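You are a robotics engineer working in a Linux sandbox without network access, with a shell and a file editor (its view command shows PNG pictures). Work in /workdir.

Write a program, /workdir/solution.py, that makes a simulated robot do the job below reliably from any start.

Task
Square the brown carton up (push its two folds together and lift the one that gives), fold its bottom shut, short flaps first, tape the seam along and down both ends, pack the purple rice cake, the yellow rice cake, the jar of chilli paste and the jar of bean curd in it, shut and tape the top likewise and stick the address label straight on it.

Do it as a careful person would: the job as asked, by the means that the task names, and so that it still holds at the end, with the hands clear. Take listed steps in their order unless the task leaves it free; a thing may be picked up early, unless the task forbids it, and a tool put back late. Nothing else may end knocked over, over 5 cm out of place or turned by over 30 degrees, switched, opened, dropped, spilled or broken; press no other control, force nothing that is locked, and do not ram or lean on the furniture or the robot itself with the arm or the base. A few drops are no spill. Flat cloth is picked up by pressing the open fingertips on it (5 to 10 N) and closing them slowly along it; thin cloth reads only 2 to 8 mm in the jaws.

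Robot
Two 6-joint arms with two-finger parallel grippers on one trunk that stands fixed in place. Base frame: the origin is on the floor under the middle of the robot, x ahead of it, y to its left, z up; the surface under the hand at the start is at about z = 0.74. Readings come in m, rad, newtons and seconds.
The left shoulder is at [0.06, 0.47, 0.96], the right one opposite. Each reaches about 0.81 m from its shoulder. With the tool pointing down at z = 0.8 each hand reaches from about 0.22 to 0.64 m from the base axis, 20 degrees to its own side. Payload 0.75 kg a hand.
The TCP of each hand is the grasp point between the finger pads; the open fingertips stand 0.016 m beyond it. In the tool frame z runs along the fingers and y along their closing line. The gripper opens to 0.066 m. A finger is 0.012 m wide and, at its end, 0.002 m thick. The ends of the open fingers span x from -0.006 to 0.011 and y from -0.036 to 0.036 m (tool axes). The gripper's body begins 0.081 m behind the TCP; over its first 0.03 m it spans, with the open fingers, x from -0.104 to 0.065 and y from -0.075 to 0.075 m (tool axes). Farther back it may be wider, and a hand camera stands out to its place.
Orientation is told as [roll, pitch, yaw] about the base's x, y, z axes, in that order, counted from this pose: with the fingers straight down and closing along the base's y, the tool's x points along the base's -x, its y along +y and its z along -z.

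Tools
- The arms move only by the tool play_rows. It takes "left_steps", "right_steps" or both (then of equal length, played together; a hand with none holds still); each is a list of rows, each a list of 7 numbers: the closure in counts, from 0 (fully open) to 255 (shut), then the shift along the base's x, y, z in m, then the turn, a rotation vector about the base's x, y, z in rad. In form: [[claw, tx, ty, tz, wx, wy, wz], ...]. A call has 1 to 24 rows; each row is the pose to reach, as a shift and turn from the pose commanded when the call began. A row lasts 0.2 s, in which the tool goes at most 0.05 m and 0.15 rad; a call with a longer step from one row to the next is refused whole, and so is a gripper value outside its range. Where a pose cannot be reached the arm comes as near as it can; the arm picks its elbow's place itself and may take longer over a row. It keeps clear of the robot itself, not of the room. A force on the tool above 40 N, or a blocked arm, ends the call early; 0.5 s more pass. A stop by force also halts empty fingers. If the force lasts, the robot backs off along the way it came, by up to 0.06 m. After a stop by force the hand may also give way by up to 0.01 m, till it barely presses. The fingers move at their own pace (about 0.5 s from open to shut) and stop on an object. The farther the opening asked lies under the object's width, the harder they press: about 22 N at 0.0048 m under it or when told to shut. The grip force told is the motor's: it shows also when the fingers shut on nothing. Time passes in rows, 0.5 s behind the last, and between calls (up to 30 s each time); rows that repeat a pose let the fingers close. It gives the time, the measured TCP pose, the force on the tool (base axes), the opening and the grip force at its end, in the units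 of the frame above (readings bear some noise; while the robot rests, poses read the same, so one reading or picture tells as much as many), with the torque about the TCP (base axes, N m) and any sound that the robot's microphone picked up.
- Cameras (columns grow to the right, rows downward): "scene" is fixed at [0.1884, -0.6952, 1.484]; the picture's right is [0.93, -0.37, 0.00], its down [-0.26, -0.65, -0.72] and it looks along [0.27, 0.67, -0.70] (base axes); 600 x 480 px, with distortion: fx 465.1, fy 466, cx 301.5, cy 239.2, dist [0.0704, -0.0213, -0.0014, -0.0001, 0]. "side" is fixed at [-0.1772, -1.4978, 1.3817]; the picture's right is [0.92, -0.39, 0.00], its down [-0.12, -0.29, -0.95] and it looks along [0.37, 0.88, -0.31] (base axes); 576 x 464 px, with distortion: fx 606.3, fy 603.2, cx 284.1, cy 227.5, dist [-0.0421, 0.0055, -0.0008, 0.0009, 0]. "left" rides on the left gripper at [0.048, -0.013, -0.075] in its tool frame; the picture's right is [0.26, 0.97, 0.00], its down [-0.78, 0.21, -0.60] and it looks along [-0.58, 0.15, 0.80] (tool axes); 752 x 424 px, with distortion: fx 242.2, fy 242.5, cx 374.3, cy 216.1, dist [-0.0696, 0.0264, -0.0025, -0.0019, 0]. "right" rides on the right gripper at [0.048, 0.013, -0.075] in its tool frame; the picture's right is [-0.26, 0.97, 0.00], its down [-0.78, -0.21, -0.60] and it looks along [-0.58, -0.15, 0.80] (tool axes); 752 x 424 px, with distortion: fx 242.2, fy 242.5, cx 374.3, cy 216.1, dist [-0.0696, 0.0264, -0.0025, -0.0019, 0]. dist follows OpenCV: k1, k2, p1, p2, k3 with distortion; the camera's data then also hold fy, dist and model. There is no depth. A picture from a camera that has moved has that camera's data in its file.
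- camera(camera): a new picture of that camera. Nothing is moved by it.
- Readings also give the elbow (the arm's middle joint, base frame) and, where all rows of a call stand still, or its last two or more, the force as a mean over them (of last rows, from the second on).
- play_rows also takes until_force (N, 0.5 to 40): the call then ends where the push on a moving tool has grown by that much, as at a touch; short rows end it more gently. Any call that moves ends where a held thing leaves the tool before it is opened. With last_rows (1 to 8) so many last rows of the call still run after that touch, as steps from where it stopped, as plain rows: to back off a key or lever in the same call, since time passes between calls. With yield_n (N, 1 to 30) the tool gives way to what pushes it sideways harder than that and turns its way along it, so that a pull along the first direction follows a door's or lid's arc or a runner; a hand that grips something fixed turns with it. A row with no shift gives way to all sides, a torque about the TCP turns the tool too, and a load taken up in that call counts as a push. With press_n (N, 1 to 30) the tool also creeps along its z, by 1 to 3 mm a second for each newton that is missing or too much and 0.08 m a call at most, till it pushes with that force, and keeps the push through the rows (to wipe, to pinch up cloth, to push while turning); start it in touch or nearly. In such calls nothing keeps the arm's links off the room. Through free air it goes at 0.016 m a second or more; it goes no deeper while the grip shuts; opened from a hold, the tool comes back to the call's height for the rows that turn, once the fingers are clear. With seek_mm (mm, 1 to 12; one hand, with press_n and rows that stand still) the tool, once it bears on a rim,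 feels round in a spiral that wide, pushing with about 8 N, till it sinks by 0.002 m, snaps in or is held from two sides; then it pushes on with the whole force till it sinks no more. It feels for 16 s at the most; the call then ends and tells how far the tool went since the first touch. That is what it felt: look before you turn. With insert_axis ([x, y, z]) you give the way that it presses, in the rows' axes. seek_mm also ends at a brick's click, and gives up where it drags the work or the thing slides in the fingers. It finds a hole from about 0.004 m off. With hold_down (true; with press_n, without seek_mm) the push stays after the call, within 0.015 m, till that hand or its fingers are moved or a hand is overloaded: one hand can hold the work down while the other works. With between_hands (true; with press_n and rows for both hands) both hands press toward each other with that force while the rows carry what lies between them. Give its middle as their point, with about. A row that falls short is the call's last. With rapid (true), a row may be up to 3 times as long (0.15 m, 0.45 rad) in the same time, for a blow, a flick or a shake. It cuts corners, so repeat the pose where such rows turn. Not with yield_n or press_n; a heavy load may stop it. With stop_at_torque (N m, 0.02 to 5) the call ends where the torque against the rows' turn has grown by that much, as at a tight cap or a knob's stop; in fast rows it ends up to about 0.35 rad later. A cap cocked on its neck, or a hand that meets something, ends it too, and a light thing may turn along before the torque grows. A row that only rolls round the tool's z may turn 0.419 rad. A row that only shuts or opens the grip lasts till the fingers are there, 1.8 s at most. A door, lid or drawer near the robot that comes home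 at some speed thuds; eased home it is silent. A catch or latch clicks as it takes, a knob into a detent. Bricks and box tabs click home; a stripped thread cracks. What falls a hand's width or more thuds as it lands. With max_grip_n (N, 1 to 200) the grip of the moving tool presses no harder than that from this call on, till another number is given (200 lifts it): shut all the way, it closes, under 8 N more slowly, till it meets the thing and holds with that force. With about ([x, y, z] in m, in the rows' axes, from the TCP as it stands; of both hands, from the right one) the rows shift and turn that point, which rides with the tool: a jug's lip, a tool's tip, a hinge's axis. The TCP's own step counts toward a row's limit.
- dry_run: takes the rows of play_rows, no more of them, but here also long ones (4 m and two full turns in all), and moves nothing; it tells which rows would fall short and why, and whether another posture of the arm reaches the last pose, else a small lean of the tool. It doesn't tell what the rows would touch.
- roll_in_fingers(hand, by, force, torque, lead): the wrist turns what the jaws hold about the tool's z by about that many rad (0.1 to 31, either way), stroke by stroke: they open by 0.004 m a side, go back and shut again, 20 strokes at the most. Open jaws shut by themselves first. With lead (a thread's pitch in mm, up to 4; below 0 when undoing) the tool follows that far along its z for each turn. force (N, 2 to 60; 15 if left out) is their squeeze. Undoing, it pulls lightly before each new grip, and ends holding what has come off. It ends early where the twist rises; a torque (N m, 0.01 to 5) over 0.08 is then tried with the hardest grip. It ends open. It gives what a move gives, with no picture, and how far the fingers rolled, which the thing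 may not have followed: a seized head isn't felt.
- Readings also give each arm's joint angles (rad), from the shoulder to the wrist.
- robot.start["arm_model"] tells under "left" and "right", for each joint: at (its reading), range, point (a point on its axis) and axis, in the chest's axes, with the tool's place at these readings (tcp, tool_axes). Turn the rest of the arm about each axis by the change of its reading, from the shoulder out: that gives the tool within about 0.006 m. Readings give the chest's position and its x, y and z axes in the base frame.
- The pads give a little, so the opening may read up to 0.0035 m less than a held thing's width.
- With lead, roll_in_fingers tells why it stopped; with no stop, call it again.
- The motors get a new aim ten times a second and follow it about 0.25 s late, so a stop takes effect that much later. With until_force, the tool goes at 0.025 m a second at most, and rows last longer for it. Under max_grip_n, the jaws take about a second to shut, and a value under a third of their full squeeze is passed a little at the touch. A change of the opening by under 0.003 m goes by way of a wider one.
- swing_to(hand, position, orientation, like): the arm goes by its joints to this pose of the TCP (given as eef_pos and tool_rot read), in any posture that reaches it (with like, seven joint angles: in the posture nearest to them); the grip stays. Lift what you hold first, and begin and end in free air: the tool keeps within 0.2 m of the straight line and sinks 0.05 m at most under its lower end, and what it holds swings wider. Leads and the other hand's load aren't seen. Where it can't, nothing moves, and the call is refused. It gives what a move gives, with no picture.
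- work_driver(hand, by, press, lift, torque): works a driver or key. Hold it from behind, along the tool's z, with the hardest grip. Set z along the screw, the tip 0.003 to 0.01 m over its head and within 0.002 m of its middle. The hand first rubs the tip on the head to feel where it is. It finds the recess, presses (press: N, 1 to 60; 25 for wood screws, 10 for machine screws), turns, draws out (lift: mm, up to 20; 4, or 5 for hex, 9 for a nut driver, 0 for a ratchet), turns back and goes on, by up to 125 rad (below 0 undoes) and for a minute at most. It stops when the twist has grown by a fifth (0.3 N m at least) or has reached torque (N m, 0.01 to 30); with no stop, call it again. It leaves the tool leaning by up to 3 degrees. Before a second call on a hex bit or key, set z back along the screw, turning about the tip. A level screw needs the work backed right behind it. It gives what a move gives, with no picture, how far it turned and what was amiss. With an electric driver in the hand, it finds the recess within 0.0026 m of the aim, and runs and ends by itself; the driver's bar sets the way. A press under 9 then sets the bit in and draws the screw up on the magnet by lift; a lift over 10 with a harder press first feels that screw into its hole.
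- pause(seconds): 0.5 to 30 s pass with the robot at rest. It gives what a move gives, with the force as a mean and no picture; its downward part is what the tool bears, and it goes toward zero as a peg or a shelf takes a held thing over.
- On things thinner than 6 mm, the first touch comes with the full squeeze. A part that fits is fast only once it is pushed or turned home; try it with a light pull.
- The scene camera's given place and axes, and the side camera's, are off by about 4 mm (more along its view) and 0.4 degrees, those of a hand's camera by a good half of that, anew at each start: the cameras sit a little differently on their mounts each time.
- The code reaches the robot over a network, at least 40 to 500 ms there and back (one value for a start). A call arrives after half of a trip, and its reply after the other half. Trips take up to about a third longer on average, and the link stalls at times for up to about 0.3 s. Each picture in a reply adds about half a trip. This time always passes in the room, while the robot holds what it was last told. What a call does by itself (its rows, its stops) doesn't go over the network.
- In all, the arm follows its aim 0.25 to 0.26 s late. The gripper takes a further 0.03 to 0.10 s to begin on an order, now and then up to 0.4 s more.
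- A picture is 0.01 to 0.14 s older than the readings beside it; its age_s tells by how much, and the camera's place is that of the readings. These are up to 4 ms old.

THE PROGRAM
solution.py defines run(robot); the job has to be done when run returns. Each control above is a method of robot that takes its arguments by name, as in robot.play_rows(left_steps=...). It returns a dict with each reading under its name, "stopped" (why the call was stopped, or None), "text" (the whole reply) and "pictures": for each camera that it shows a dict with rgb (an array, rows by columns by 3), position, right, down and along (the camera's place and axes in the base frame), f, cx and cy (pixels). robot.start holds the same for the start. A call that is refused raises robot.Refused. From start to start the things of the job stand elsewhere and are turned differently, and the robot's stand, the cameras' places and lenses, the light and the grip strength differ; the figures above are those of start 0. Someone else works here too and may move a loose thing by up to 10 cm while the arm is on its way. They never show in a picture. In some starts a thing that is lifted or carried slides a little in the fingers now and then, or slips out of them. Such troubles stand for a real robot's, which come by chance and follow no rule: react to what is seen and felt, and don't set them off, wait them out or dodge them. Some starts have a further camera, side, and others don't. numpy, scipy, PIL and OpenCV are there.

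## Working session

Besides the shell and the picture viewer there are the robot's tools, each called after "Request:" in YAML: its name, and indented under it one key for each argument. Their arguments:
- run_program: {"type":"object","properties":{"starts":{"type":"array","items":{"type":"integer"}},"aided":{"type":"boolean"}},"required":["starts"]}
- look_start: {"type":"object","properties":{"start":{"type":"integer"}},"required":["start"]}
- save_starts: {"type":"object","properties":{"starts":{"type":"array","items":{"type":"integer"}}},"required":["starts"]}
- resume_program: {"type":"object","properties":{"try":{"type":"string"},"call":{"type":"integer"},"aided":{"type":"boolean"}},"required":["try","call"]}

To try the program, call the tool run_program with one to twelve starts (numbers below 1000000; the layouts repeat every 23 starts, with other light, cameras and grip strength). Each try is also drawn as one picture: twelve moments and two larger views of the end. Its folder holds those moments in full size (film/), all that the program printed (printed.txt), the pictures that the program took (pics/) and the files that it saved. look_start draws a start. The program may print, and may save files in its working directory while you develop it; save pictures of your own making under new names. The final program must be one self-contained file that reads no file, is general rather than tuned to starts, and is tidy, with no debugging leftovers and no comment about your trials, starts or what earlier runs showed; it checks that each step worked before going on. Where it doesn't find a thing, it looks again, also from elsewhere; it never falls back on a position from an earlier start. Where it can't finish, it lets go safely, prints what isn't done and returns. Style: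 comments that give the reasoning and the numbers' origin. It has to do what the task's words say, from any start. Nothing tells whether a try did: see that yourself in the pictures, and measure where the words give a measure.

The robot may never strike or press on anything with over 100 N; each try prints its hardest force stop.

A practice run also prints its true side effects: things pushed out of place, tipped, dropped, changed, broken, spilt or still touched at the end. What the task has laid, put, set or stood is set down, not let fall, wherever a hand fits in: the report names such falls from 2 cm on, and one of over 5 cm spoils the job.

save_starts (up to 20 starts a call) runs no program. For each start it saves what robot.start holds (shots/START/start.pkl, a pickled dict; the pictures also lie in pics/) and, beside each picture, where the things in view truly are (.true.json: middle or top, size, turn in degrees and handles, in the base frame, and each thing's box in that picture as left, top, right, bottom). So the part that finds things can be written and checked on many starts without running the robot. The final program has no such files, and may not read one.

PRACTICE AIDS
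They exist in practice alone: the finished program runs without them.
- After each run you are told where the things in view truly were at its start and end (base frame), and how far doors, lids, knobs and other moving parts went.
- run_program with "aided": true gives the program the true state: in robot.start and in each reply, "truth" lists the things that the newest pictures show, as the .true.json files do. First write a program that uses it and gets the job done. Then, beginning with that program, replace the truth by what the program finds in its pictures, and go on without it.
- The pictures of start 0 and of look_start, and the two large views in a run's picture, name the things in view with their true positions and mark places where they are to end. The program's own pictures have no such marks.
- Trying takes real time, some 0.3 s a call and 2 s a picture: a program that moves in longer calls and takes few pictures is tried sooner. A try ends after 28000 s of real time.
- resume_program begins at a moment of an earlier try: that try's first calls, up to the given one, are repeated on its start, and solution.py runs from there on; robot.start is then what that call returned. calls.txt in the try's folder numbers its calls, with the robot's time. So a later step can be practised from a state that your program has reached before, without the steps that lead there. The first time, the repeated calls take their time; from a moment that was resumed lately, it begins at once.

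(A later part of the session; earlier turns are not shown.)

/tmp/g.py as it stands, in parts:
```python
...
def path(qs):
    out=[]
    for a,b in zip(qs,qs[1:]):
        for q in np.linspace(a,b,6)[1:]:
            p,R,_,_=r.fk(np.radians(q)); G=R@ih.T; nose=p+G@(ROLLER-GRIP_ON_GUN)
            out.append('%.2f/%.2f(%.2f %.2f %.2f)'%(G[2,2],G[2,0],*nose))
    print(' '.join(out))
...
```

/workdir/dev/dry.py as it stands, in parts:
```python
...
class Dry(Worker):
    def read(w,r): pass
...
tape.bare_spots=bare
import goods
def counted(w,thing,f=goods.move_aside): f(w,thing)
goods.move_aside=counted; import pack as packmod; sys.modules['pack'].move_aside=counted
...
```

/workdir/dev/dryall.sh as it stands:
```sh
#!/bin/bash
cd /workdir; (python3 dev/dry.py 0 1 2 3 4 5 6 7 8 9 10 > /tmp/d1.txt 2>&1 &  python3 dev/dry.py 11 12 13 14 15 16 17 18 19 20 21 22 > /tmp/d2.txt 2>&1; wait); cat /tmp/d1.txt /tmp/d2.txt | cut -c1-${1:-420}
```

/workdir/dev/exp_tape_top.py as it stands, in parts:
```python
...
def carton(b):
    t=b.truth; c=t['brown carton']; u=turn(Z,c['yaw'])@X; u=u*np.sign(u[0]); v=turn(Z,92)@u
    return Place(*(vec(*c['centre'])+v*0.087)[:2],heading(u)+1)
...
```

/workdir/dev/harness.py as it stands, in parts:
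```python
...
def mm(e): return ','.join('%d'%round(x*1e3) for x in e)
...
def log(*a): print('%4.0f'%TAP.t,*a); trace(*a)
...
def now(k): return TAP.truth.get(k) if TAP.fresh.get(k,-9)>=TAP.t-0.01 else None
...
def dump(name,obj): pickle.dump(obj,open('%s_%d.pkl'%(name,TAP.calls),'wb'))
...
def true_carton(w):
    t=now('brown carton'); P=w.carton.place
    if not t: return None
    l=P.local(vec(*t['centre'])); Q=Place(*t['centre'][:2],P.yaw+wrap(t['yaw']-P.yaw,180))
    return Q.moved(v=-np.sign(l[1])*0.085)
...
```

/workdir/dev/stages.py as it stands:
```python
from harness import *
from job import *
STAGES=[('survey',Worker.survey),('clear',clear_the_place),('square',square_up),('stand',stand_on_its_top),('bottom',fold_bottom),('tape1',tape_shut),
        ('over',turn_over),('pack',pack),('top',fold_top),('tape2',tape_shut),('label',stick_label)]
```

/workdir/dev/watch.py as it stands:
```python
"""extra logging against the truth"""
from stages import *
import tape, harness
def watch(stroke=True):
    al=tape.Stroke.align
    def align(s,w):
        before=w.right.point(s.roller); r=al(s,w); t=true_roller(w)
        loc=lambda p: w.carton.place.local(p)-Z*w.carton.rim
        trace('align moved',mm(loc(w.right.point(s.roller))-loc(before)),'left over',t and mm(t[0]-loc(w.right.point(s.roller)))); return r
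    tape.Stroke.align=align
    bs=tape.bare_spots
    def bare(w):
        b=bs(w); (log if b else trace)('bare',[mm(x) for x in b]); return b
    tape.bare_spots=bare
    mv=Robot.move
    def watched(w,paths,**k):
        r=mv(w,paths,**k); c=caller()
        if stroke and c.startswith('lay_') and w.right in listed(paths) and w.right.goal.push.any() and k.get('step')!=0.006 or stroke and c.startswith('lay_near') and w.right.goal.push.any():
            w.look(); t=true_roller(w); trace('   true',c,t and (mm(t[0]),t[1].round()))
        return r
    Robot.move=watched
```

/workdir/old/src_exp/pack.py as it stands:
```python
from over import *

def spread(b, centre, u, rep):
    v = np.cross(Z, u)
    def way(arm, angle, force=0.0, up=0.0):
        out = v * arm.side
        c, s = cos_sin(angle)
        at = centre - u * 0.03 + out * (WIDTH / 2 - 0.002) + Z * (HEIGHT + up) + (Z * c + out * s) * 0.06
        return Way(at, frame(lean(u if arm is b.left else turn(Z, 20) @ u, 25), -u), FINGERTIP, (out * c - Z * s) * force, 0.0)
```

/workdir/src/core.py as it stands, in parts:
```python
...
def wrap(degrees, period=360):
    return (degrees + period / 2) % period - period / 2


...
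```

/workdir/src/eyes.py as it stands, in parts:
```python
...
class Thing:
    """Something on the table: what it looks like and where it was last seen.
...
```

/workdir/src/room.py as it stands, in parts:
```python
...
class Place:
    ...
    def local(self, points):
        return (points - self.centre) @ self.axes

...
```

```bash
cd /workdir; cat src/square.py src/fold.py src/pack.py
```

```text
from goods import *

# ---------------------------------------------------------------- squaring the carton up

# The two corners of a fingertip, on the side of the tool's -x and +x.
TOE, HEEL = vec(-0.006, 0, 0.016), vec(0.006, 0, 0.016)


def see_flat(w):
    if not w.find(w.flat, w.stand_back(w.flat.place.centre * vec(0, 1, 1) + X * max(w.flat.place.centre[0], 0.36)), 0.2):
        raise Failed("the flat carton is not to be seen")


def slide_flat(w):
    """Slide the flat carton to its place under both hands' fingertips, which grip better than the table."""
    goal, gun = w.plan.flat, gun_shape(w.gun.place)
    for _ in range(4):
        start = w.flat.place
        if start.near(goal, 0.012, 4):
            return
        v = np.clip(0.43 - (start.centre[0] + goal.centre[0]) / 2, -0.09, 0.09)

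        def fingers(place, height=0.0, force=0.0):
            return {arm: Way(place.at(-0.165 * arm.side, v, 0.011 + height), frame(lean(unit(place.v + place.u * arm.side), 20), -place.v),
                             FINGERTIP, -Z * force, 0.03) for arm in w.arms}

        # Sideways first or last, whichever keeps farther from the gun.
        corner = max((start.toward(goal, 0.5), Place(start.centre[0], *goal.values[1:]), Place(*start.values[:1], goal.centre[1], start.yaw)),
                     key=lambda place: min(separation(flat_shape(place.toward(end, t)), gun) for end in (start, goal) for t in (0, 0.5, 0.9)))
        w.travel(fingers(start, 0.06))
        w.go(fingers(start, 0.01))
        w.move(fingers(start, 0, 7), step=0.005)
        w.move([fingers(place, 0, 7) for place in (corner, goal)], step=0.012, swing=0.03)
        w.go({arm: Way(arm.point(FINGERTIP) + Z * 0.05, arm.goal.R, FINGERTIP) for arm in w.arms})
        w.note(w.flat, goal)
        see_flat(w)
    raise Failed("the flat carton would not slide to its place")


def part_the_layers(w, rise):
    """Squeeze the two folds and lift the right one, which gives. Returns where the fingertips met the folds.

    The layers part only if a fingertip's corner bears on the crease itself, `rise` above the table."""
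    left, right = w.arms
    for _ in range(3):
        flat = w.flat.place
        u = flat.u
        axes = {left: frame(lean(u, 6), -u), right: frame(lean(-u, 15), u)}

        def beside(height):
            return {arm: Way(flat.at(-arm.side * (FLAT[0] / 2 + 0.012), 0, height), axes[arm], TOE, gap=0.03) for arm in w.arms}

        w.travel(beside(0.1))
        if w.find(w.flat, w.look(*w.arms), 0.2) and w.flat.place.near(flat, 0.015, 4):
            break
        slide_flat(w)
    flat = w.flat.place
    w.go(beside(0.01), within=0.003)
    w.bear({arm: way.moved(push=-Z * 9) for arm, way in beside(0).items()}, 0.025)
    near, far = left.point(TOE) + u * 0.013, right.point(TOE) - u * 0.013 + Z * rise
    w.move({left: Way(near, axes[left], TOE, -Z * 4), right: Way(far, axes[right], TOE)}, step=0.005)
    w.go({right: right.goal}, within=0.0012)

    def squeeze(force, lift):
        return {left: Way(near, axes[left], TOE, u * force - Z * 4),
                right: Way(far + Z * lift - u * lift ** 2 / 0.45, axes[right], TOE, -u * force)}

    # The hands follow their push until the folds stop them.
    for _ in range(5):
        w.move(squeeze(7, 0), step=0.004, hold=1)
        closed = (left.point(TOE) - near) @ u, (right.point(TOE) - far) @ u
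        near, far = near + u * closed[0], far + u * closed[1]
        span = np.linalg.norm(right.point(TOE) - left.point(TOE))
        if closed[0] - closed[1] < 0.004 and span < FLAT[0] + 0.01 or span < FLAT[0] - 0.03:
            break
    for force, lift in ((9, 0.02), (14, 0.035), (19, 0.045), (14, 0.06)):
        w.move(squeeze(force, lift), step=0.01)
    # With the fold 0.06 m up, a carton that has opened is 0.008 m shorter than one that only tilts.
    if not 0.005 < span - np.linalg.norm(right.point(TOE) - left.point(TOE)) < 0.02:
        w.move([squeeze(7, 0.02), squeeze(0, 0)], step=0.01)
        raise Failed("the carton's layers did not part")
    return near, far


def on_the_fold(crease, u, angle, hold, drive=1.5):
    """The right fingertips on the upper fold, holding toward the crease below and driving round it."""
    c, s = cos_sin(angle)
    radial, along = u * c + Z * s, Z * c - u * s
    return Way(crease + radial * WIDTH, frame(lean(-u, 15), u), TOE, along * drive - radial * hold, 0.03)


def overbend(w, crease, u):
    """Push the walls on to where their creases stop, at 135 degrees: held there, they spring back to square."""
    right = w.right
    w.move({right: [on_the_fold(crease, u, *stage) for stage in ((100, 7), (110, 5), (120, 4), (128, 3), (132, 2.5))]}, step=0.01)
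    w.bear({right: right.goal.moved(push=right.goal.push * vec(1, 1, 0) / 2 - Z * 7)}, 0.03)
    w.robot.pause(seconds=8)
    crease = right.point(TOE) - (Z - u) * WIDTH * np.sqrt(0.5)
    w.move({right: [on_the_fold(crease, u, angle, 2, 0.5) for angle in (125, 115, 105, 95, 89)]}, step=0.01)
    w.go({right: right.goal.moved(Z * 0.03 + u * 0.01, push=Z * 0)})
    return Place(*(crease - u * LENGTH / 2)[:2], heading(u))


def raise_the_walls(w, far):
    """Swing the right fold up about the crease below it, while the left fingers keep the carton from leaving.

    They lean back as the left wall rises, and push the carton along so that the hand has room for that."""
    left, right = w.arms
    u = w.flat.place.u
    heel, crease = left.point(HEEL) + Z * 0.001, far - u * WIDTH - Z * 0.006
    slide = max((w.plan.squared.at(-LENGTH / 2) - heel) @ u, 0.01)
    for angle, part in ((28, 0), (34, 0.3), (40, 0.6), (48, 0.9), (56, 1), (66, 1), (76, 1), (88, 1)):
        tilt = np.interp(angle, [38, 80], [6, 50])
        stop = Way(heel + u * (slide * part + 0.012 * (1 - cos_sin(tilt)[0])), frame(lean(u, tilt), -u), HEEL, u * 4)
        if not w.move({left: stop, right: on_the_fold(crease + u * slide * part, u, angle, 4)}, step=0.01):
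            raise Failed("the carton jammed as it was raised")
    crease = crease + u * (slide - left.behind() @ u)
    w.move({right: on_the_fold(crease, u, 92, 7)})
    clear = left.goal.moved(push=Z * 0)
    w.go({left: [clear.moved(Z * 0.015 - u * 0.01), clear.moved(Z * 0.08 - u * 0.05),
                 Way(clear.at + Z * 0.17 - u * 0.19, frame(lean(u, 40), -u), HEEL)]})
    return overbend(w, crease, u)


def see_tube(w, views=None):
    """Measure the place and the walls' angle of the carton on its side."""
    place, angle = w.tube
    w.room.put("carton", tube_shape(place, angle))
    fit = w.fit_carton(views or w.stand_back(place.at(z=0.1)), lambda x, y, yaw, angle: tube_shape(Place(x, y, yaw), angle),
                       (*place.values, angle), (0.02, 0.02, 5, 10))
    w.tube = Place(*fit.values[:3]), fit.values[3]
    return w.tube


def square_up(w):
    for rise in (0.0035, 0.002, 0.005, 0.003):
        slide_flat(w)
        try:
            _, far = part_the_layers(w, rise)
            break
        except Failed:
            w.withdraw()
            see_flat(w)
    else:
        raise Failed("the flat carton would not open")
    w.tube = raise_the_walls(w, far), 90
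    w.note(w.flat, None)
    for _ in range(3):
        place, angle = see_tube(w)
        if angle > 78:
            return
        crease = place.at(LENGTH / 2, 0, 0.002)
        touching = on_the_fold(crease, place.u, angle, 0, 0)
        w.travel({w.right: touching.moved(place.u * 0.02 + Z * 0.02, gap=0.03)})
        w.move({w.right: [on_the_fold(crease, place.u, between, 5) for between in np.linspace(angle, 92, 5)]}, step=0.01)
        w.tube = overbend(w, crease, place.u), 90
    raise Failed("the carton does not stay square")


def stand_on_its_top(w):
    """Lift the carton by both short bottom flaps; it swings down and is set on its top flaps."""
    end = w.plan.standing

    def pinch(place, v, height, turned=0.0, gap=None, back=0.0):
        """The left wrist can follow less than half of the carton's turn."""
        return {arm: Way(place.at(-arm.side * LENGTH / 2, v, height) - R[:, 2] * back, R, gap=gap)
                for arm, part in zip(w.arms, (0.44, 1)) for R in [turn(place.u, -turned * part) @ frame(lean(place.v, 48), -place.v)]}

    for _ in range(3):
        place, angle = w.tube
        start = place.moved(u=0.1 / np.tan(np.radians(angle)))
        # The fingers come in high, where the hands' cameras pass over the arms' plate.
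        w.travel(pinch(start, -0.14, 0.2, 0, 0.05, 0.04))
        w.go([pinch(start, -0.119, 0.122, back=0.045), pinch(start, -0.119, 0.122), pinch(start, -0.119, 0.095)], within=0.002)
        # The right hand turns the carton; the left grip is so light that its flap turns between the pads.
        w.move(pinch(start, -0.119, 0.095, gap=0.0), hold=5, max_grip_n=2)
        w.grip(w.right, 0.0, max_grip_n=15)
        # The turn keeps just behind what the rise allows, so the far end skims the table.
        w.move([pinch(start.toward(end, t), -0.119 * (1 - t), height, turned) for t, height, turned in
                ((0.1, 0.15, 10), (0.3, 0.22, 28), (0.6, 0.27, 52), (0.85, 0.29, 70), (1, 0.29, 84))], step=0.02)
        w.grip(w.right, 0.0, max_grip_n=2)
        w.move(pinch(end, 0, 0.266, 84), step=0.01)
        w.move(pinch(end, 0, 0.266, 84, 0.03), hold=2, max_grip_n=200)
        w.go(pinch(end, 0, 0.266, 70, back=0.05))
        w.carton = Carton(end, UPSIDE_DOWN)
        w.expect()
        views = w.stand_back(w.carton.at())
        try:
            w.see_carton(views)
            return
        except Failed:
            see_tube(w, views)
    raise Failed("the carton could not be stood on its top")
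from square import *

# ---------------------------------------------------------------- folding flaps
# A crease springs back: held for some seconds at an angle, a flap comes to rest at 0.8 of it less 24 degrees.
# The long flaps pass only over short ones that lie level, so those are bent far into the carton.


def on_flap(carton, inward, angle, radius, R, point, force=0.0, gap=None, aside=0.0):
    """A tool point on the outside of the short flap that folds along `inward`."""
    c, s = cos_sin(angle)
    outside = Z * s - inward * c
    hinge = carton.at(0, aside, -0.005) - inward * LENGTH / 2
    return Way(hinge + (inward * s + Z * c) * radius + outside * 0.003, R, point, -outside * force, gap)


def on_short_flap(carton, inward, angle, force=0.0, flipped=False):
    """Fingertips that follow a short flap down into the carton, bearing first with one corner, then the other."""
    side = 1 if flipped else -1
    corners = (0.008, -0.006) if flipped else (-0.006, 0.008)
    return on_flap(carton, inward, angle, 0.06, frame(lean(inward, np.interp(angle, [60, 150], [32, 3])), inward * side),
                   vec(np.interp(angle, [60, 120], corners), 0, 0.016), force, 0.01)


# The fingertips' way with a long flap: (inward from the wall, above the rim, push inward, push down).
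LONG_FLAP_WAY = ((0, 0.066, 2, 0), (0.018, 0.064, 4, 1), (0.033, 0.058, 4, 1.5), (0.047, 0.048, 3, 2.5),
                 (0.058, 0.033, 2, 3.5), (0.064, 0.017, 1, 4), (0.066, 0, 0, 6))


def on_long_flap(carton, arm, inside, height, across=0.0, down=0.0):
    """Open fingers, well apart along the flap so that the carton does not turn.

    Each hand has that side up, and leans so far, as keeps its wrist's joints away from their ends."""
    inward = -carton.place.v * arm.side
    leans, corner = ((44, 35), HEEL) if arm.side > 0 else ((34, 28), TOE)
    return Way(carton.at(-0.035, 0, height + 0.002) + inward * (inside - WIDTH / 2 - 0.002),
               frame(lean(inward, np.interp(inside, [0.02, 0.06], leans)), Z * arm.side), corner, inward * across - Z * down, 0.06)


def fold_long_flaps(w, *arms):
    """These hands fold the long flaps on their sides and keep them down."""
    carton = w.carton
    outside = {arm: min(0.062 * cos_sin(carton.long[int(arm is w.left)])[1], 0) - 0.022 for arm in arms}
    w.travel({arm: on_long_flap(carton, arm, outside[arm] - 0.01, 0.085) for arm in arms})
    w.go({arm: on_long_flap(carton, arm, outside[arm], 0.062) for arm in arms}, within=0.003)
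    for stages in (LONG_FLAP_WAY[:2], LONG_FLAP_WAY[2:3], LONG_FLAP_WAY[3:4], LONG_FLAP_WAY[4:]):
        went = w.move({arm: [on_long_flap(carton, arm, *stage) for stage in stages] for arm in arms}, step=0.011)
        if not went or max(np.linalg.norm(arm.behind()) for arm in arms) > 0.024:
            raise Failed("a long flap jams on a short one")


def leave_long_flaps(w):
    w.robot.pause(seconds=7)
    w.go({arm: [on_long_flap(w.carton, arm, *stage[:2]) for stage in LONG_FLAP_WAY[-2:1:-1]]
          + [on_long_flap(w.carton, arm, -0.03, 0.08)] for arm in w.arms})
    w.expect(short=(90, 90), long=(50, 50))


def drag_by_flap(w, goal, distance=0.015, degrees=5):
    """Bring the open carton this near to its place, by the long flap on its right."""
    carton, right = w.carton, w.right
    for _ in range(3):
        start = carton.place
        if start.near(goal, distance, degrees):
            return

        def pinch(place, up=0.0, gap=None):
            along = -lean(-place.v, carton.long[0])
            return Way(place.at(0.03, -WIDTH / 2, carton.rim) + along * (FLAP - 0.022 + up), frame(-along, place.u), gap=gap)

        w.travel({right: pinch(start, 0.06, 0.04)})
        w.go({right: pinch(start)}, within=0.002)
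        w.grip(right, 0.0)
        w.move({right: [pinch(start.toward(goal, t)) for t in np.linspace(0, 1, 9)]}, step=0.02)
        w.grip(right, 0.04)
        w.go({right: pinch(goal, 0.06)})
        w.expect(place=goal)
        w.see_carton()
    if not carton.place.near(goal, distance + 0.01, degrees + 3):
        raise Failed("the carton could not be brought to its place")


def fold_bottom(w):
    carton = w.carton

    def short_flaps(angle, force=0.0):
        return {arm: on_short_flap(carton, carton.place.u * arm.side, angle, force, flipped=True) for arm in w.arms}

    drag_by_flap(w, w.plan.standing, 0.025, 10)
    w.travel({arm: way.moved(Z * 0.06 - carton.place.u * arm.side * 0.02, gap=0.01) for arm, way in short_flaps(-25).items()})
    w.go(short_flaps(-20), within=0.003)
    w.move([short_flaps(angle, 3) for angle in (*range(-10, 151, 10), 157)], step=0.02)
    w.robot.pause(seconds=7)
    w.move([short_flaps(angle) for angle in range(150, 59, -10)], step=0.02)
    w.go({arm: arm.goal.moved(Z * 0.08) for arm in w.arms})
    w.expect(short=(90, 90))
    w.see_carton()
    drag_by_flap(w, w.plan.taping)
    fold_long_flaps(w, *w.arms)
    leave_long_flaps(w)


def fold_top(w):
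    """The goods leave room to overbend only the near short flap; the right hand holds the far one down.

    It stands astride the right long flap, so its outer finger also keeps the carton from sliding."""
    carton, (left, right) = w.carton, w.arms
    w.see_carton()
    u = carton.place.u
    astride = turn(u, 20) @ frame(lean(-u, 40), -Z)

    def short_flaps(angle, force=0.0):
        """On its way down the outer finger keeps 0.015 m from the wall."""
        finger = vec(np.interp(angle, [30, 70], [-0.006, 0.008]), -FULL_OPENING / 2, 0.016)
        return {left: on_short_flap(carton, u, angle, force),
                right: on_flap(carton, -u, angle, np.interp(angle, [40, 90], [0.062, 0.055]), astride, finger, force,
                               FULL_OPENING, np.interp(angle, [40, 90], [-0.062, -0.041]))}

    w.travel({arm: way.moved(Z * 0.04, gap=way.gap) for arm, way in short_flaps(-20).items()})
    w.go(short_flaps(-20), within=0.003)
    w.move([short_flaps(angle, 2 if angle < 50 else 3) for angle in range(0, 101, 10)], step=0.02)
    w.move({right: right.goal.moved(carton.place.v * 0.011)}, step=0.005)
    # The cakes stop the near flap at about 146 degrees.
    w.move({left: [on_short_flap(carton, u, angle, 3) for angle in range(105, 156, 10)]}, step=0.02)
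    w.robot.pause(seconds=10)
    w.move({left: [on_short_flap(carton, u, angle) for angle in range(135, 59, -15)]}, step=0.02)
    w.expect(short=(90, 90))
    fold_long_flaps(w, left)
    leaving = right.goal.moved(push=Z * 0)
    w.go({right: [leaving.moved(carton.place.axes @ offset) for offset in (vec(0.02, -0.02, 0.02), vec(0.07, -0.04, 0.06))]})
    w.expect(long=(carton.long[0], 90))
    fold_long_flaps(w, right)
    leave_long_flaps(w)


def turn_over(w):
    """Clamp the carton between the open left fingers, which roll it over, and the right fingertips as a pivot."""
    carton, (left, right) = w.carton, w.arms
    start, end = carton.place, w.plan.packing
    # The clamp sits at the carton's centre of weight, this far from its bottom.
    depth = 0.085

    def clamp(t, force=9.0, out=0.0, up=0.0):
        c, s = cos_sin(180 * t)
        place = start.toward(end, t)
        # Half-way, with the left hand level, the carton is swung to where that wrist is not stretched.
        v = place.moved(yaw=(-10 - place.yaw) * s).v
        at = place.at(z=np.interp(t, [0, 1], [UPSIDE_DOWN - depth, depth]) + up)
        half = WIDTH / 2 + 0.002 + out
        return {left: Way(at + v * (half + 0.007 * abs(cos_sin(42 * c)[1])), turn(v, -20 - 180 * t) @ frame(lean(-v, 90 - 42 * c), Z),
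                          (0.002, 0, 0.016), -v * force, FULL_OPENING),
                right: Way(at - v * half, frame(lean(turn(Z, 20) @ v, 60), Z), (0.008, 0, 0.016), v * force, 0.0)}

    w.travel(clamp(0, 0, 0.04, 0.1))
    w.go(clamp(0, 0, 0.015), within=0.002)
    w.move(clamp(0), step=0.005)
    w.move([clamp(t, up=0.03 + 0.065 * abs(cos_sin(180 * t)[1]) ** 0.5) for t in (0, 0.05, *np.arange(1, 11) / 10)], step=0.015)
    w.move(clamp(1, up=-0.002), step=0.008)
    w.go([clamp(1, 0, 0.02), clamp(1, 0, 0.04, 0.04)])
    w.expect(place=end, rim=UPRIGHT, short=(0, 0), long=(0, 0))
    w.see_carton()
    drag_by_flap(w, end)
from fold import *

# ---------------------------------------------------------------- packing


def spread_long_flaps(w):
    """Bend the long flaps outward, so that the hand's rail passes between them."""
    carton = w.carton

    def inside(angle, force=0.0, up=0.0):
        c, s = cos_sin(angle)
        return {arm: Way(carton.at(-0.05, arm.side * (WIDTH / 2 - 0.002), up - BOARD) + (Z * c + out * s) * 0.068,
                         frame(lean(unit(carton.place.u * 0.5 - out), 9), turn(Z, twist) @ -out), (-0.004, 0, 0.016), (out * c - Z * s) * force, 0.0)
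                for arm, twist in zip(w.arms, (0, -30)) for out in [carton.place.v * arm.side]}

    start = -10 - max(*carton.long, 0)
    w.travel(inside(start, 0, 0.045))
    w.go(inside(start), within=0.003)
    w.move([inside(angle, 2) for angle in (0, 20, 40, 60)], step=0.01, hold=10)
    w.go([inside(30, 0, 0.02), inside(30, 0, 0.05)])
    w.expect(long=(-25, -25))
    w.see_carton()


def put_in(w, thing, side):
    """Cakes lie side by side at the near end, jars stand at the far end; `side` is -1 or 1."""
    left, place = w.left, w.carton.place
    u, pitch = place.u, packing_pitch(thing)
    # The hand turns or rolls a little, which keeps its rail in the middle of the opening.
    if is_jar(thing):
        R, at, slant = turn(Z, side * 20) @ frame(lean(u, pitch), -u), place.at(0.068, side * 0.031, 0.049), 0.025
    else:
        R, at, slant = turn(u, side * 13) @ frame(lean(u, pitch), -u), place.at(-0.03, side * 0.029, 0.033), 0
    over = Way(place.at(-0.02, 0, 0.245), frame(lean(u, 26), -u))
    entry, low = Way(at - u * slant + Z * 0.12, R), Way(at - u * slant * 0.4 + Z * 0.04, R)
    w.travel({left: over}, pace=0.7)
    w.go({left: entry}, within=0.003)
    w.move({left: [low, Way(at, R)]}, step=0.01)
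    if left.behind()[2] < -0.02:
        w.go({left: [entry, over]}, step=0.02)
        raise Failed("the %s does not go down into the carton" % thing.name)
    left.empty()
    w.grip(left, 0.062)
    thing.place = Place(*at[:2], place.yaw)
    w.move({left: [low, entry, over]}, step=0.02)


def pack(w):
    carton = w.carton

    def packed(thing):
        return np.all(np.abs(carton.place.local(thing.place.centre)[:2]) < (LENGTH / 2, WIDTH / 2))

    if max(carton.long) > -15:
        spread_long_flaps(w)
    w.rest(w.right)
    for thing, side in zip(w.goods, (-1, 1, -1, 1)):
        if not packed(thing):
            pitch = packing_pitch(thing)
            if best_grasp(w, w.room, thing, thing.place, (pitch,))[1] < 0.004:
                move_aside(w, thing)
            pick(w, thing, (pitch,))
            put_in(w, thing, side)
        w.room.drop(thing.name)
    views = w.stand_back(carton.at())
    w.see_carton(views)
    for thing in w.goods:
        if not thing.search(views, w.alike(thing), 0.06) and w.find(thing, views) and not packed(thing):
            raise Failed("the %s lies outside the carton" % thing.name)
```

```bash
cd /workdir; cat src/tape.py src/label.py src/job.py
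```

```text
from pack import *

# ---------------------------------------------------------------- taping

# The fingers take the gun's handle here, leaning toward the roller; once lifted it droops between the
# pads until the handle's end rests against the hand.
GRIP_ON_GUN, PICK_LEANS, HELD_LEAN = vec(-0.05, HANDLE[1], 0), (34, 42), 54


def way_up_from(w, place):
    """Way points from the grasp on the lying gun upward, 0.02 m apart.

    The hand leans further as it rises, which keeps its wrist bent and the drooping gun level.
    The forearm cannot quite make half a turn, so the hand may have to stand a little askew."""
    first = np.interp(place.centre[0], [0.43, 0.52], PICK_LEANS)
    for askew in (0, 3, -3, 6, -6, 9, -9, 12, -12, 15, -15):
        ways = [Way(place.at(GRIP_ON_GUN[0] + 4 * up ** 2, GRIP_ON_GUN[1], GUN_HEIGHT + up),
                    turn(Z, askew) @ place.axes @ frame(lean(X, first + 200 * up), X)) for up in np.arange(6) * 0.02]
        try:
            if np.abs(np.diff([w.right.posture(way, 0.13) for way in ways], axis=0)).max() < 0.5:
                return ways
        except Failed:
            continue
    raise Failed("the gun lies out of reach")


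def hanging(w):
    """The gun with its nose down in front of the shoulder: on the way through here it never lies on its back."""
    return {w.right: Way(*w.right.fk(np.radians([5, 15, 65, 35, 75, -35]))[:2])}


def take_gun(w):
    gun, right = w.gun, w.right
    for _ in range(6):
        planned = gun.place
        ways = way_up_from(w, planned)
        w.travel({right: ways[4].moved(gap=0.06)})
        if not w.find(gun, [w.view("right", right)], 0.15, right):
            w.find_again(gun, right)
        if not gun.place.near(planned, 0.015, 6):
            continue
        w.go({right: way_up_from(w, gun.place)[2].moved(Z * 0.01)}, within=0.002)
        if not w.find(gun, [w.view("right", right)], 0.03, right):
            continue
        ways = way_up_from(w, gun.place)
        w.go({right: ways[2]}, within=0.002)
        if w.move({right: ways[1]}, step=0.01) and right.behind()[2] > -0.008 and w.move({right: ways[0]}, step=0.01):
            w.move({right: ways[0].moved(gap=0.0)}, hold=4, max_grip_n=10)
            if 0.017 < right.width < 0.027:
                # It goes back to where it was first taken from, as this hand's readings tell that.
                w.plan.gun = w.plan.gun or gun.place
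                in_hand = frame(lean(X, HELD_LEAN), X)
                points = np.vstack([part[::5] for part in GUN[1:]])
                right.carry(gun, 4.5, (vec(0.035, -0.01, 0) - GRIP_ON_GUN) @ in_hand, (points - GRIP_ON_GUN) @ in_hand)
                w.room.drop(gun.name)
                w.go({right: ways[1:]}, step=0.015)
                w.grip(right, 0.0, max_grip_n=200)
                w.travel(hanging(w), pace=0.7)
                return
            w.grip(right, 0.06)
        w.go({right: ways[2:]})
    raise Failed("the gun could not be gripped")


def put_gun_back(w):
    """Its drooping nose meets the table first, which turns it level again."""
    right, ways = w.right, way_up_from(w, w.plan.gun)
    w.travel(hanging(w), pace=0.7)
    w.travel({right: ways[-1]}, pace=0.7)
    w.move({right: ways[::-1]}, step=0.01)
    right.empty()
    w.grip(right, 0.06)
    w.note(w.gun, w.plan.gun)
    w.go({right: ways[1:5]})


class Stroke:
    """The gun's way along the seam toward the robot, told as that of its roller.

    x counts from the carton's middle along the stroke, z from its top; `lean` is how far the handle leads."""

    def __init__(self, carton):
        self.carton = carton
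        self.in_hand = frame(lean(X, HELD_LEAN), X)
        self.roller = (ROLLER - GRIP_ON_GUN) @ self.in_hand

    def way(self, x, z, lean, push=0.0, down=0.0):
        c, s = cos_sin(lean)
        u = self.carton.place.u
        nose, blade = u * s - Z * c, Z * s + u * c
        R, force = np.column_stack([nose, blade, np.cross(nose, blade)]) @ self.in_hand, -u * push - Z * down
        # The pads give, so the gun turns back under the push, by a radian for 18 N m.
        axle = self.in_hand[2]
        give = axle * (np.cross(self.roller, -force @ R) @ axle) / 18
        return Way(self.carton.at(-x, 0, z), R, rot(give) @ self.roller, force)

    def align(self, w):
        """Measure where the hanging roller truly is against the carton; returns by how much it was off."""
        right, behind = w.right, (GREEN, LIGHT, CREAM)
        roller, axes, seam = right.point(self.roller), right.R @ self.in_hand.T, self.carton.place.axes

        def gun(*error):
            return [roller + seam @ error[:3] + (points - ROLLER) @ (rot(error[3:]) @ axes).T for points in GUN[:4]]

        error = np.zeros(6)
        views = w.align_on_carton(w.look(w.left), gun(*error), behind)
        box = carton_shape(self.carton.place, self.carton.rim + BOARD / 2)
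        for _ in range(2):
            fit = Fit(gun, np.zeros(6), (0.008, 0.02, 0.015) + (0.06,) * 3,
                      outlines_of(views, gun(*error), (RED, ORANGE), box, behind=behind, slack=0.04), aligned=True)
            error = fit.values
        if fit.support < 40:
            raise Failed("the gun does not show")
        # The cameras may all look along the seam, so that direction is left to the touch.
        self.roller = self.roller + seam[:, 1:] @ error[1:3] @ right.R
        return np.linalg.norm(error[1:3])


def draw_tape(w):
    """One strip up the far wall, along the seam and down the near wall, while the left hand holds the carton.

    The tape sticks where the roller bears with some 4 N; the joints' friction takes a part of each push."""
    carton, (left, right) = w.carton, w.arms
    stroke = Stroke(carton)
    way, u, v = stroke.way, carton.place.u, carton.place.v
    wall, top = LENGTH / 2 + BOARD / 2 + ROLLER_RADIUS, ROLLER_RADIUS + 0.002

    def on_both_flaps(height):
        return Way(carton.at(-0.08, 0, height + 0.003), frame(lean(u, 42), -Z), HEEL, gap=FULL_OPENING)

    def beside_seam(height):
        return Way(carton.at(0.02, 0.055, height + 0.003), frame(lean(unit(u * 0.6 - v), 36), Z), TOE, gap=FULL_OPENING)

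    def holding(brace=0.0):
        """The left hand's push, with a part against that of the roller."""
        return u * brace - Z * 12

    def lay_far_wall():
        w.go({right: [way(-wall - 0.028, -0.01, 0), way(-wall - 0.022, -0.05, -15)]}, within=0.003)
        w.move({left: left.goal.moved(push=holding(4))})
        far = w.bear({right: way(-wall, -0.05, -15, 8)}, 0.04)[right] - wall
        w.move({right: [way(far, -0.004, -10, 8), way(far, 0.022, -5, 7)]}, step=0.007)
        w.move({right: way(far, 0.04, 5), left: left.goal.moved(push=holding())}, step=0.01)

    def lay_top():
        """The gun stays upright over its roller, so that the push does not twist it in the fingers."""
        w.go({right: way(-0.095, 0.035, 12)})
        level = top - w.bear({right: way(-0.095, top, 12, 0, 11)}, 0.03)[right]
        w.move({right: [way(-0.116, level, 12, 0, 11), way(-0.065, level, 14, 1, 11)]}, step=0.008)
        w.go({left: [on_both_flaps(0.03), on_both_flaps(0.05).moved(v * 0.15)]})
        w.move({right: way(0.075, level, 18, 1, 11)}, step=0.01)
        w.travel({left: beside_seam(0.05).moved(v * 0.05)})
        w.go({left: beside_seam(0.02)})
        w.bear({left: beside_seam(0).moved(push=holding())}, 0.025)
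        w.move({right: [way(0.114, level, 20, 1, 11), way(0.1, level + 0.015, 22)]}, step=0.008)

    def lay_near_wall():
        """The handle leads far, so that the roll clears the rim; tipping the gun back onto its blade cuts the tape.

        Under the push the roller lies up to 0.025 m lower than it reads, so it first rolls up until it is surely past the rim."""
        w.go({right: way(0.075, top + 0.025, 52)})
        rim = -w.bear({right: way(0.075, top, 52, 0, 7)}, 0.035)[right]
        w.move({right: [way(0.075, rim + top + 0.012, 52), way(wall + 0.022, rim + top + 0.006, 52), way(wall + 0.022, rim - 0.015, 52)]},
               step=0.012)
        w.move({left: left.goal.moved(push=holding(-3))})
        near = wall - w.bear({right: way(wall, rim - 0.015, 52, -8)}, 0.04)[right]
        w.move({right: [way(near, rim + 0.02, 52, -8), way(near + 0.015, rim + 0.025, 52), way(near + 0.015, rim - 0.015, 52)]}, step=0.007)
        w.move({right: [way(near, rim + z, 52, -9) for z in (-0.015, -0.05)]}, step=0.006)
        w.move({right: way(near, rim - 0.048, 31, -7)}, step=0.01)
        w.move({right: [way(near + 0.015, rim - 0.045, 30), way(near + 0.025, 0.05, 30)]}, step=0.01)

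    w.travel({left: on_both_flaps(0.08)})
    w.go({left: on_both_flaps(0.06)}, within=0.003)
    w.move({left: on_both_flaps(0.03).moved(push=-Z * 5)}, step=0.01)
    w.bear({left: on_both_flaps(0).moved(push=holding())}, 0.02)
    w.expect(long=(90, 90))
    w.travel({right: way(-wall - 0.03, 0.035, 8)}, pace=0.7)
    for _ in range(3):
        w.go({right: way(-wall - 0.03, 0.035, 8)}, within=0.003)
        if stroke.align(w) < 0.012:
            break
    lay_far_wall()
    lay_top()
    lay_near_wall()
    w.go({right: way(0.1, 0.1, 25).moved(-v * 0.15), left: beside_seam(0.08)})


def bare_spots(w):
    """The places (u, z) on the seam and down both ends where the pictures show card instead of tape."""
    carton = w.carton
    u, v = carton.place.u, carton.place.v
    views = w.stand_back(carton.at())
    w.see_carton(views)
    w.travel({w.left: w.gaze(w.left, carton.at(-LENGTH / 2), u - v * 0.6, 25, 0.17),
              w.right: w.gaze(w.right, carton.at(LENGTH / 2), v - u * 0.75, 30, 0.16)})
    views += w.look(*w.arms)[1:]
    views = [Fit(carton.shape, carton.values, (0.001, 0.001) + (0.3,) * 5,
                 outlines_of([view], carton.shape(*carton.values), (BROWN, ORANGE), gun_shape(w.gun.place))).corrected(view)
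             for view in views]
    spots = [(x, BOARD / 2, Z) for x in np.arange(-0.11, 0.111, 0.02)]
    spots += [(end * (LENGTH + BOARD) / 2, z, u * end) for end in (-1, 1) for z in (-0.012, -0.03, -0.046)]
    bare = []
    for x, z, normal in spots:
        # Tape is redder and less blue than the card on either side of it, where it does not glare.
        points, votes = vec(*[carton.at(x, y, z) for y in (-0.055, -0.045, 0.045, 0.055, -0.012, -0.007, 0.007, 0.012)]), 0.0
        for view in views:
            toward = view.position - points[-1]
            card = view.sample(view.shows(BROWN, ORANGE), points, False)
            if unit(toward) @ normal > 0.25 and card[:4].sum() >= 2 and card[4:].sum() >= 3:
                warmth = view.sample(view.shade, points) @ vec(1, -1)
                more = np.median(warmth[4:][card[4:]]) - np.median(warmth[:4][card[:4]])
                votes += (1.5 if more > 0.15 else -1 if abs(more) < 0.07 else 0) * (unit(toward) @ normal) / np.linalg.norm(toward)
        if votes < 0:
            bare.append((x, z))
    return bare


def tape_shut(w):
    w.see_carton()
    take_gun(w)
    draw_tape(w)
    put_gun_back(w)
    if bare_spots(w):
        raise Failed("the tape leaves a part of the seam bare")
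from tape import *

# ---------------------------------------------------------------- the label


def pinching(at, along, gap=None):
    """The left fingers one above the other, pointing along the label and 30 degrees down."""
    return Way(at, frame(lean(along, 60), -np.cross(Z, along)), gap=gap)


def take_label(w):
    """Pinch the end that overhangs the feeder and peel the label up."""
    left, feeder = w.left, w.feeder
    for _ in range(4):
        planned = feeder.place
        w.travel({left: w.gaze(left, planned.at(z=FEEDER[2]), planned.u, 15, 0.13)})
        if not w.find(feeder, [w.view("left", left)], 0.05, left):
            w.find_again(feeder, left)
        elif feeder.place.near(planned, 0.035, 20):
            break
    u = feeder.place.u
    pinch = pinching(feeder.place.at(0.004 - LABEL[0] / 2, 0, FEEDER[2] + 0.009), u, 0.03)
    w.travel({left: pinch.moved(Z * 0.02 - u * 0.045, gap=0.03)})
    w.go({left: pinch.moved(-u * 0.03)}, within=0.002)
    w.go({left: pinch}, within=0.002)
    w.grip(left, 0.0)
    w.move({left: [pinch.moved(Z * up - u * back) for up, back in ((0.02, 0.005), (0.05, 0.02), (0.16, 0.04))]}, step=0.009)


def see_label(w, shape, spread, views):
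    """Fit the label against the shut carton; None if it does not show."""
    values = np.zeros(len(spread))
    views = w.align_on_carton(views, shape(*values))
    for _ in range(2):
        fit = Fit(shape, 0 * values, spread, outlines_of(views, shape(*values), (LIGHT,), (), True, (BROWN, ORANGE, GREEN), 0.02), aligned=True)
        values = fit.values
    return values if fit.support > 40 and fit.agreement > 0.6 else None


def stick_label(w):
    """Lay the hanging label along the middle of the left long flap, far end first, and press it on."""
    carton, (left, right) = w.carton, w.arms
    take_label(w)
    u, v, aside = carton.place.u, carton.place.v, 0.04
    twist, shift = np.eye(3), 0.0

    def holding(x, z, gap=None):
        return Way(carton.at(x, aside + shift, z + 0.001), twist @ pinching(carton.at(), carton.place.u).R, gap=gap)

    def hanging(du, dv, dz, yaw, roll, *droops):
        """The label bends at its thirds; beyond the fingers it droops from their 30 degrees to about 50."""
        axes = carton.place.axes @ turn(Z, yaw) @ turn(X, roll)
        spine = np.cumsum([np.zeros(3)] + [lean(X, 90 - pitch) * LABEL[0] / 3 for pitch in vec(30, 47, 52) + (0, *droops)], axis=0)
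        return [carton.at(du - 0.027, aside + dv, dz + 0.103) + np.vstack([spine + Y * side * LABEL[1] / 2 for side in (-1, 1)]) @ axes.T]

    def lying(du, dv, yaw):
        return [carton.place.moved(du, aside + dv, yaw).box(LABEL, z=carton.rim + BOARD / 2)]

    def pressing(x, z, force=0.0, y=0.0):
        return Way(carton.at(x, aside + y, z + 0.001), frame(lean(v, 15), -v), HEEL, -Z * force, 0.03)

    def press(x):
        w.go({right: [pressing(x, 0.03), pressing(x, 0.01)]})
        w.move({right: pressing(x, 0, 8)}, step=0.005, hold=2)

    w.travel({left: holding(-0.023, 0.12)}, pace=0.6)
    w.go({left: holding(-0.023, 0.1)}, within=0.002)
    seen = False
    for toward in (0.8, 0.5, 0.8):
        w.travel({right: w.gaze(right, carton.at(0.01, 0.02, 0.03), v - u * toward, 20, 0.13)})
        error = see_label(w, hanging, (0.008, 0.01, 0.008, 6, 4, 8, 8), w.look(right))
        if error is not None:
            seen, shift, twist = True, shift - error[1], turn(u, -error[4]) @ turn(Z, -error[3]) @ twist
            w.go({left: holding(-0.023, 0.1)}, within=0.002)
            if abs(error[1]) < 0.003 and abs(error[3]) < 2:
                break
    if not seen:
        raise Failed("the label is not in the fingers")
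    w.travel({right: pressing(0.04, 0.09, y=-0.04)})
    w.go({left: [holding(x, z) for x, z in ((-0.023, 0.072), (-0.032, 0.058), (-0.042, 0.04), (-0.048, 0.018))]}, step=0.006)
    press(0.035)
    w.grip(left, 0.015)
    w.move({left: holding(-0.085, 0.025)}, step=0.006)
    w.go({left: holding(-0.12, 0.09)})
    for x in (0, -0.03):
        w.go({right: right.goal.moved(Z * 0.02, push=Z * 0)})
        press(x)
    w.go({right: [pressing(-0.03, 0.03), pressing(-0.03, 0.09, y=-0.03)]})
    laid = see_label(w, lying, (0.02, 0.01, 8), w.stand_back(carton.at()))
    w.rest(left, right)
    if laid is None:
        raise Failed("the label does not show on the carton")
from label import *

# ---------------------------------------------------------------- the job

STEPS = [("finding the things", Worker.survey), ("clearing the place", clear_the_place),
         ("squaring the carton up", square_up), ("standing it on its top", stand_on_its_top),
         ("folding the bottom", fold_bottom), ("taping the bottom", tape_shut), ("turning it over", turn_over),
         ("packing", pack), ("folding the top", fold_top), ("taping the top", tape_shut), ("sticking the label on", stick_label)]
TRIES = 4


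def let_go(w):
    """Draw both hands back and set down what they hold."""
    w.withdraw()
    for _ in range(2):
        try:
            if w.left.held:
                set_aside(w, w.left.held, packing_pitch(w.left.held))
            if w.right.held:
                put_gun_back(w)
            return
        except (Failed, w.robot.Refused):
            w.withdraw()


def attempt(w, name, step):
    """Each step begins with a look at how things are, so after a trouble it is simply begun anew."""
    for _ in range(TRIES):
        try:
            step(w)
            return True
        except (Failed, w.robot.Refused) as trouble:
            print("Trouble with %s: %s." % (name, trouble))
            let_go(w)
    return False


def run(robot):
    w = Worker(robot)
    for number, (name, step) in enumerate(STEPS):
        if not attempt(w, name, step):
            print("Not done: %s." % ", ".join(name for name, _ in STEPS[number:]))
            return
    print("The carton is packed, taped and labelled.")
```

```bash
cd /workdir; python3 - <<'E'
import sys; sys.path.insert(0,'dev')
from ed import *
s=open('dev/dry.py').read()
s=s.replace("import goods\n","import label\nlabel.see_label=lambda w,shape,spread,views: np.zeros(len(spread))\nThing.search0=Thing.search\nThing.search=lambda s,views,*a,**k: Thing.search0(s,views,*a,**k) if views else True\nimport goods\n")
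open('dev/dry.py','w').write(s)
s=open('dev/watch.py').read()
s+='''    import label
    sl=label.see_label
    def see(w,shape,spread,views):
        dump('label_views',[(v.rgb,v.position,v.axes) for v in views]) if 0 else None
        r=sl(w,shape,spread,views); t=now('address label'); P=true_carton(w)
        log('label',None if r is None else (mm(r[:3] if len(r)>3 else r[:2]),(r[3:] if len(r)>3 else r[2:]).round()),'true',t and P and (mm(P.local(vec(*t['centre']))-Z*w.carton.rim),round(wrap(t['yaw']-P.yaw,180)),t['tilt'])); return r
    label.see_label=see
'''
open('dev/watch.py','w').write(s)
E
cat dev/ed.py; time JOLT=1 dev/dryall.sh
```

```text
def sub(p,old,new,n=1):
    p='/workdir/src/%s.py'%p if '/' not in p else p
    s=open(p).read(); assert old in s,(p,old); open(p,'w').write(s.replace(old,new) if n==0 else s.replace(old,new,n))
def between(p,a,b,new):
    p='/workdir/src/%s.py'%p if '/' not in p else p
    s=open(p).read(); i=s.index(a); j=s.index(b,i) if b else len(s); open(p,'w').write(s[:i]+new+s[j:])
0 t=734 flat -0.13 pack -0.025 |
1 t=769 flat -0.09 pack -0.025 | stand_on_its_top/l/slab -10
2 t=698 flat -0.17 pack -0.075 FAILED label Failed('the left hand cannot reach [ 0.401 -0.02   0.976]') ['label:66', 'motion:111', 'dry:54'] | part_the_layers/l/feeder -5 square_up/l/feeder -5 take_label/l/slab -25
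3 t=759 flat -0.10 pack -0.025 | stand_on_its_top/l/slab -10
4 t=744 flat -0.07 pack -0.025 |
5 t=749 flat -0.13 pack -0.025 | stand_on_its_top/l/slab -10
6 t=772 flat -0.13 pack -0.025 |
7 t=799 flat -0.13 pack -0.025 | stand_on_its_top/r/slab -10
8 t=758 flat -0.13 pack -0.025 |
9 t=741 flat -0.13 pack -0.025 | stand_on_its_top/l/slab -10
10 t=802 flat -0.13 pack -0.025 |
11 t=737 flat -0.07 pack -0.025 | stand_on_its_top/l/slab -10
12 t=721 flat -0.18 pack -0.025 FAILED label Failed('the left hand cannot reach [0.414 0.012 0.976]') ['label:66', 'motion:111', 'dry:54'] |
13 t=774 flat -0.07 pack -0.025 | slide_flat/r/gun -5 part_the_layers/r/gun -9 stand_on_its_top/r/slab -10
14 t=752 flat -0.15 pack -0.025 |
15 t=752 flat -0.12 pack -0.025 |
16 t=729 flat -0.09 pack -0.025 | stand_on_its_top/l/slab -10
17 t=756 flat -0.07 pack -0.025 | part_the_layers/r/gun -6 stand_on_its_top/l/slab -10
18 t=728 flat -0.13 pack -0.025 |
19 t=765 flat -0.13 pack -0.025 |
20 t=740 flat -0.07 pack -0.025 | stand_on_its_top/l/slab -10
21 t=741 flat -0.13 pack -0.025 | stand_on_its_top/r/slab -10
22 t=756 flat -0.13 pack -0.025 | stand_on_its_top/r/slab -10
real	2m6.900s
user	4m6.883s
sys	0m0.825s
```

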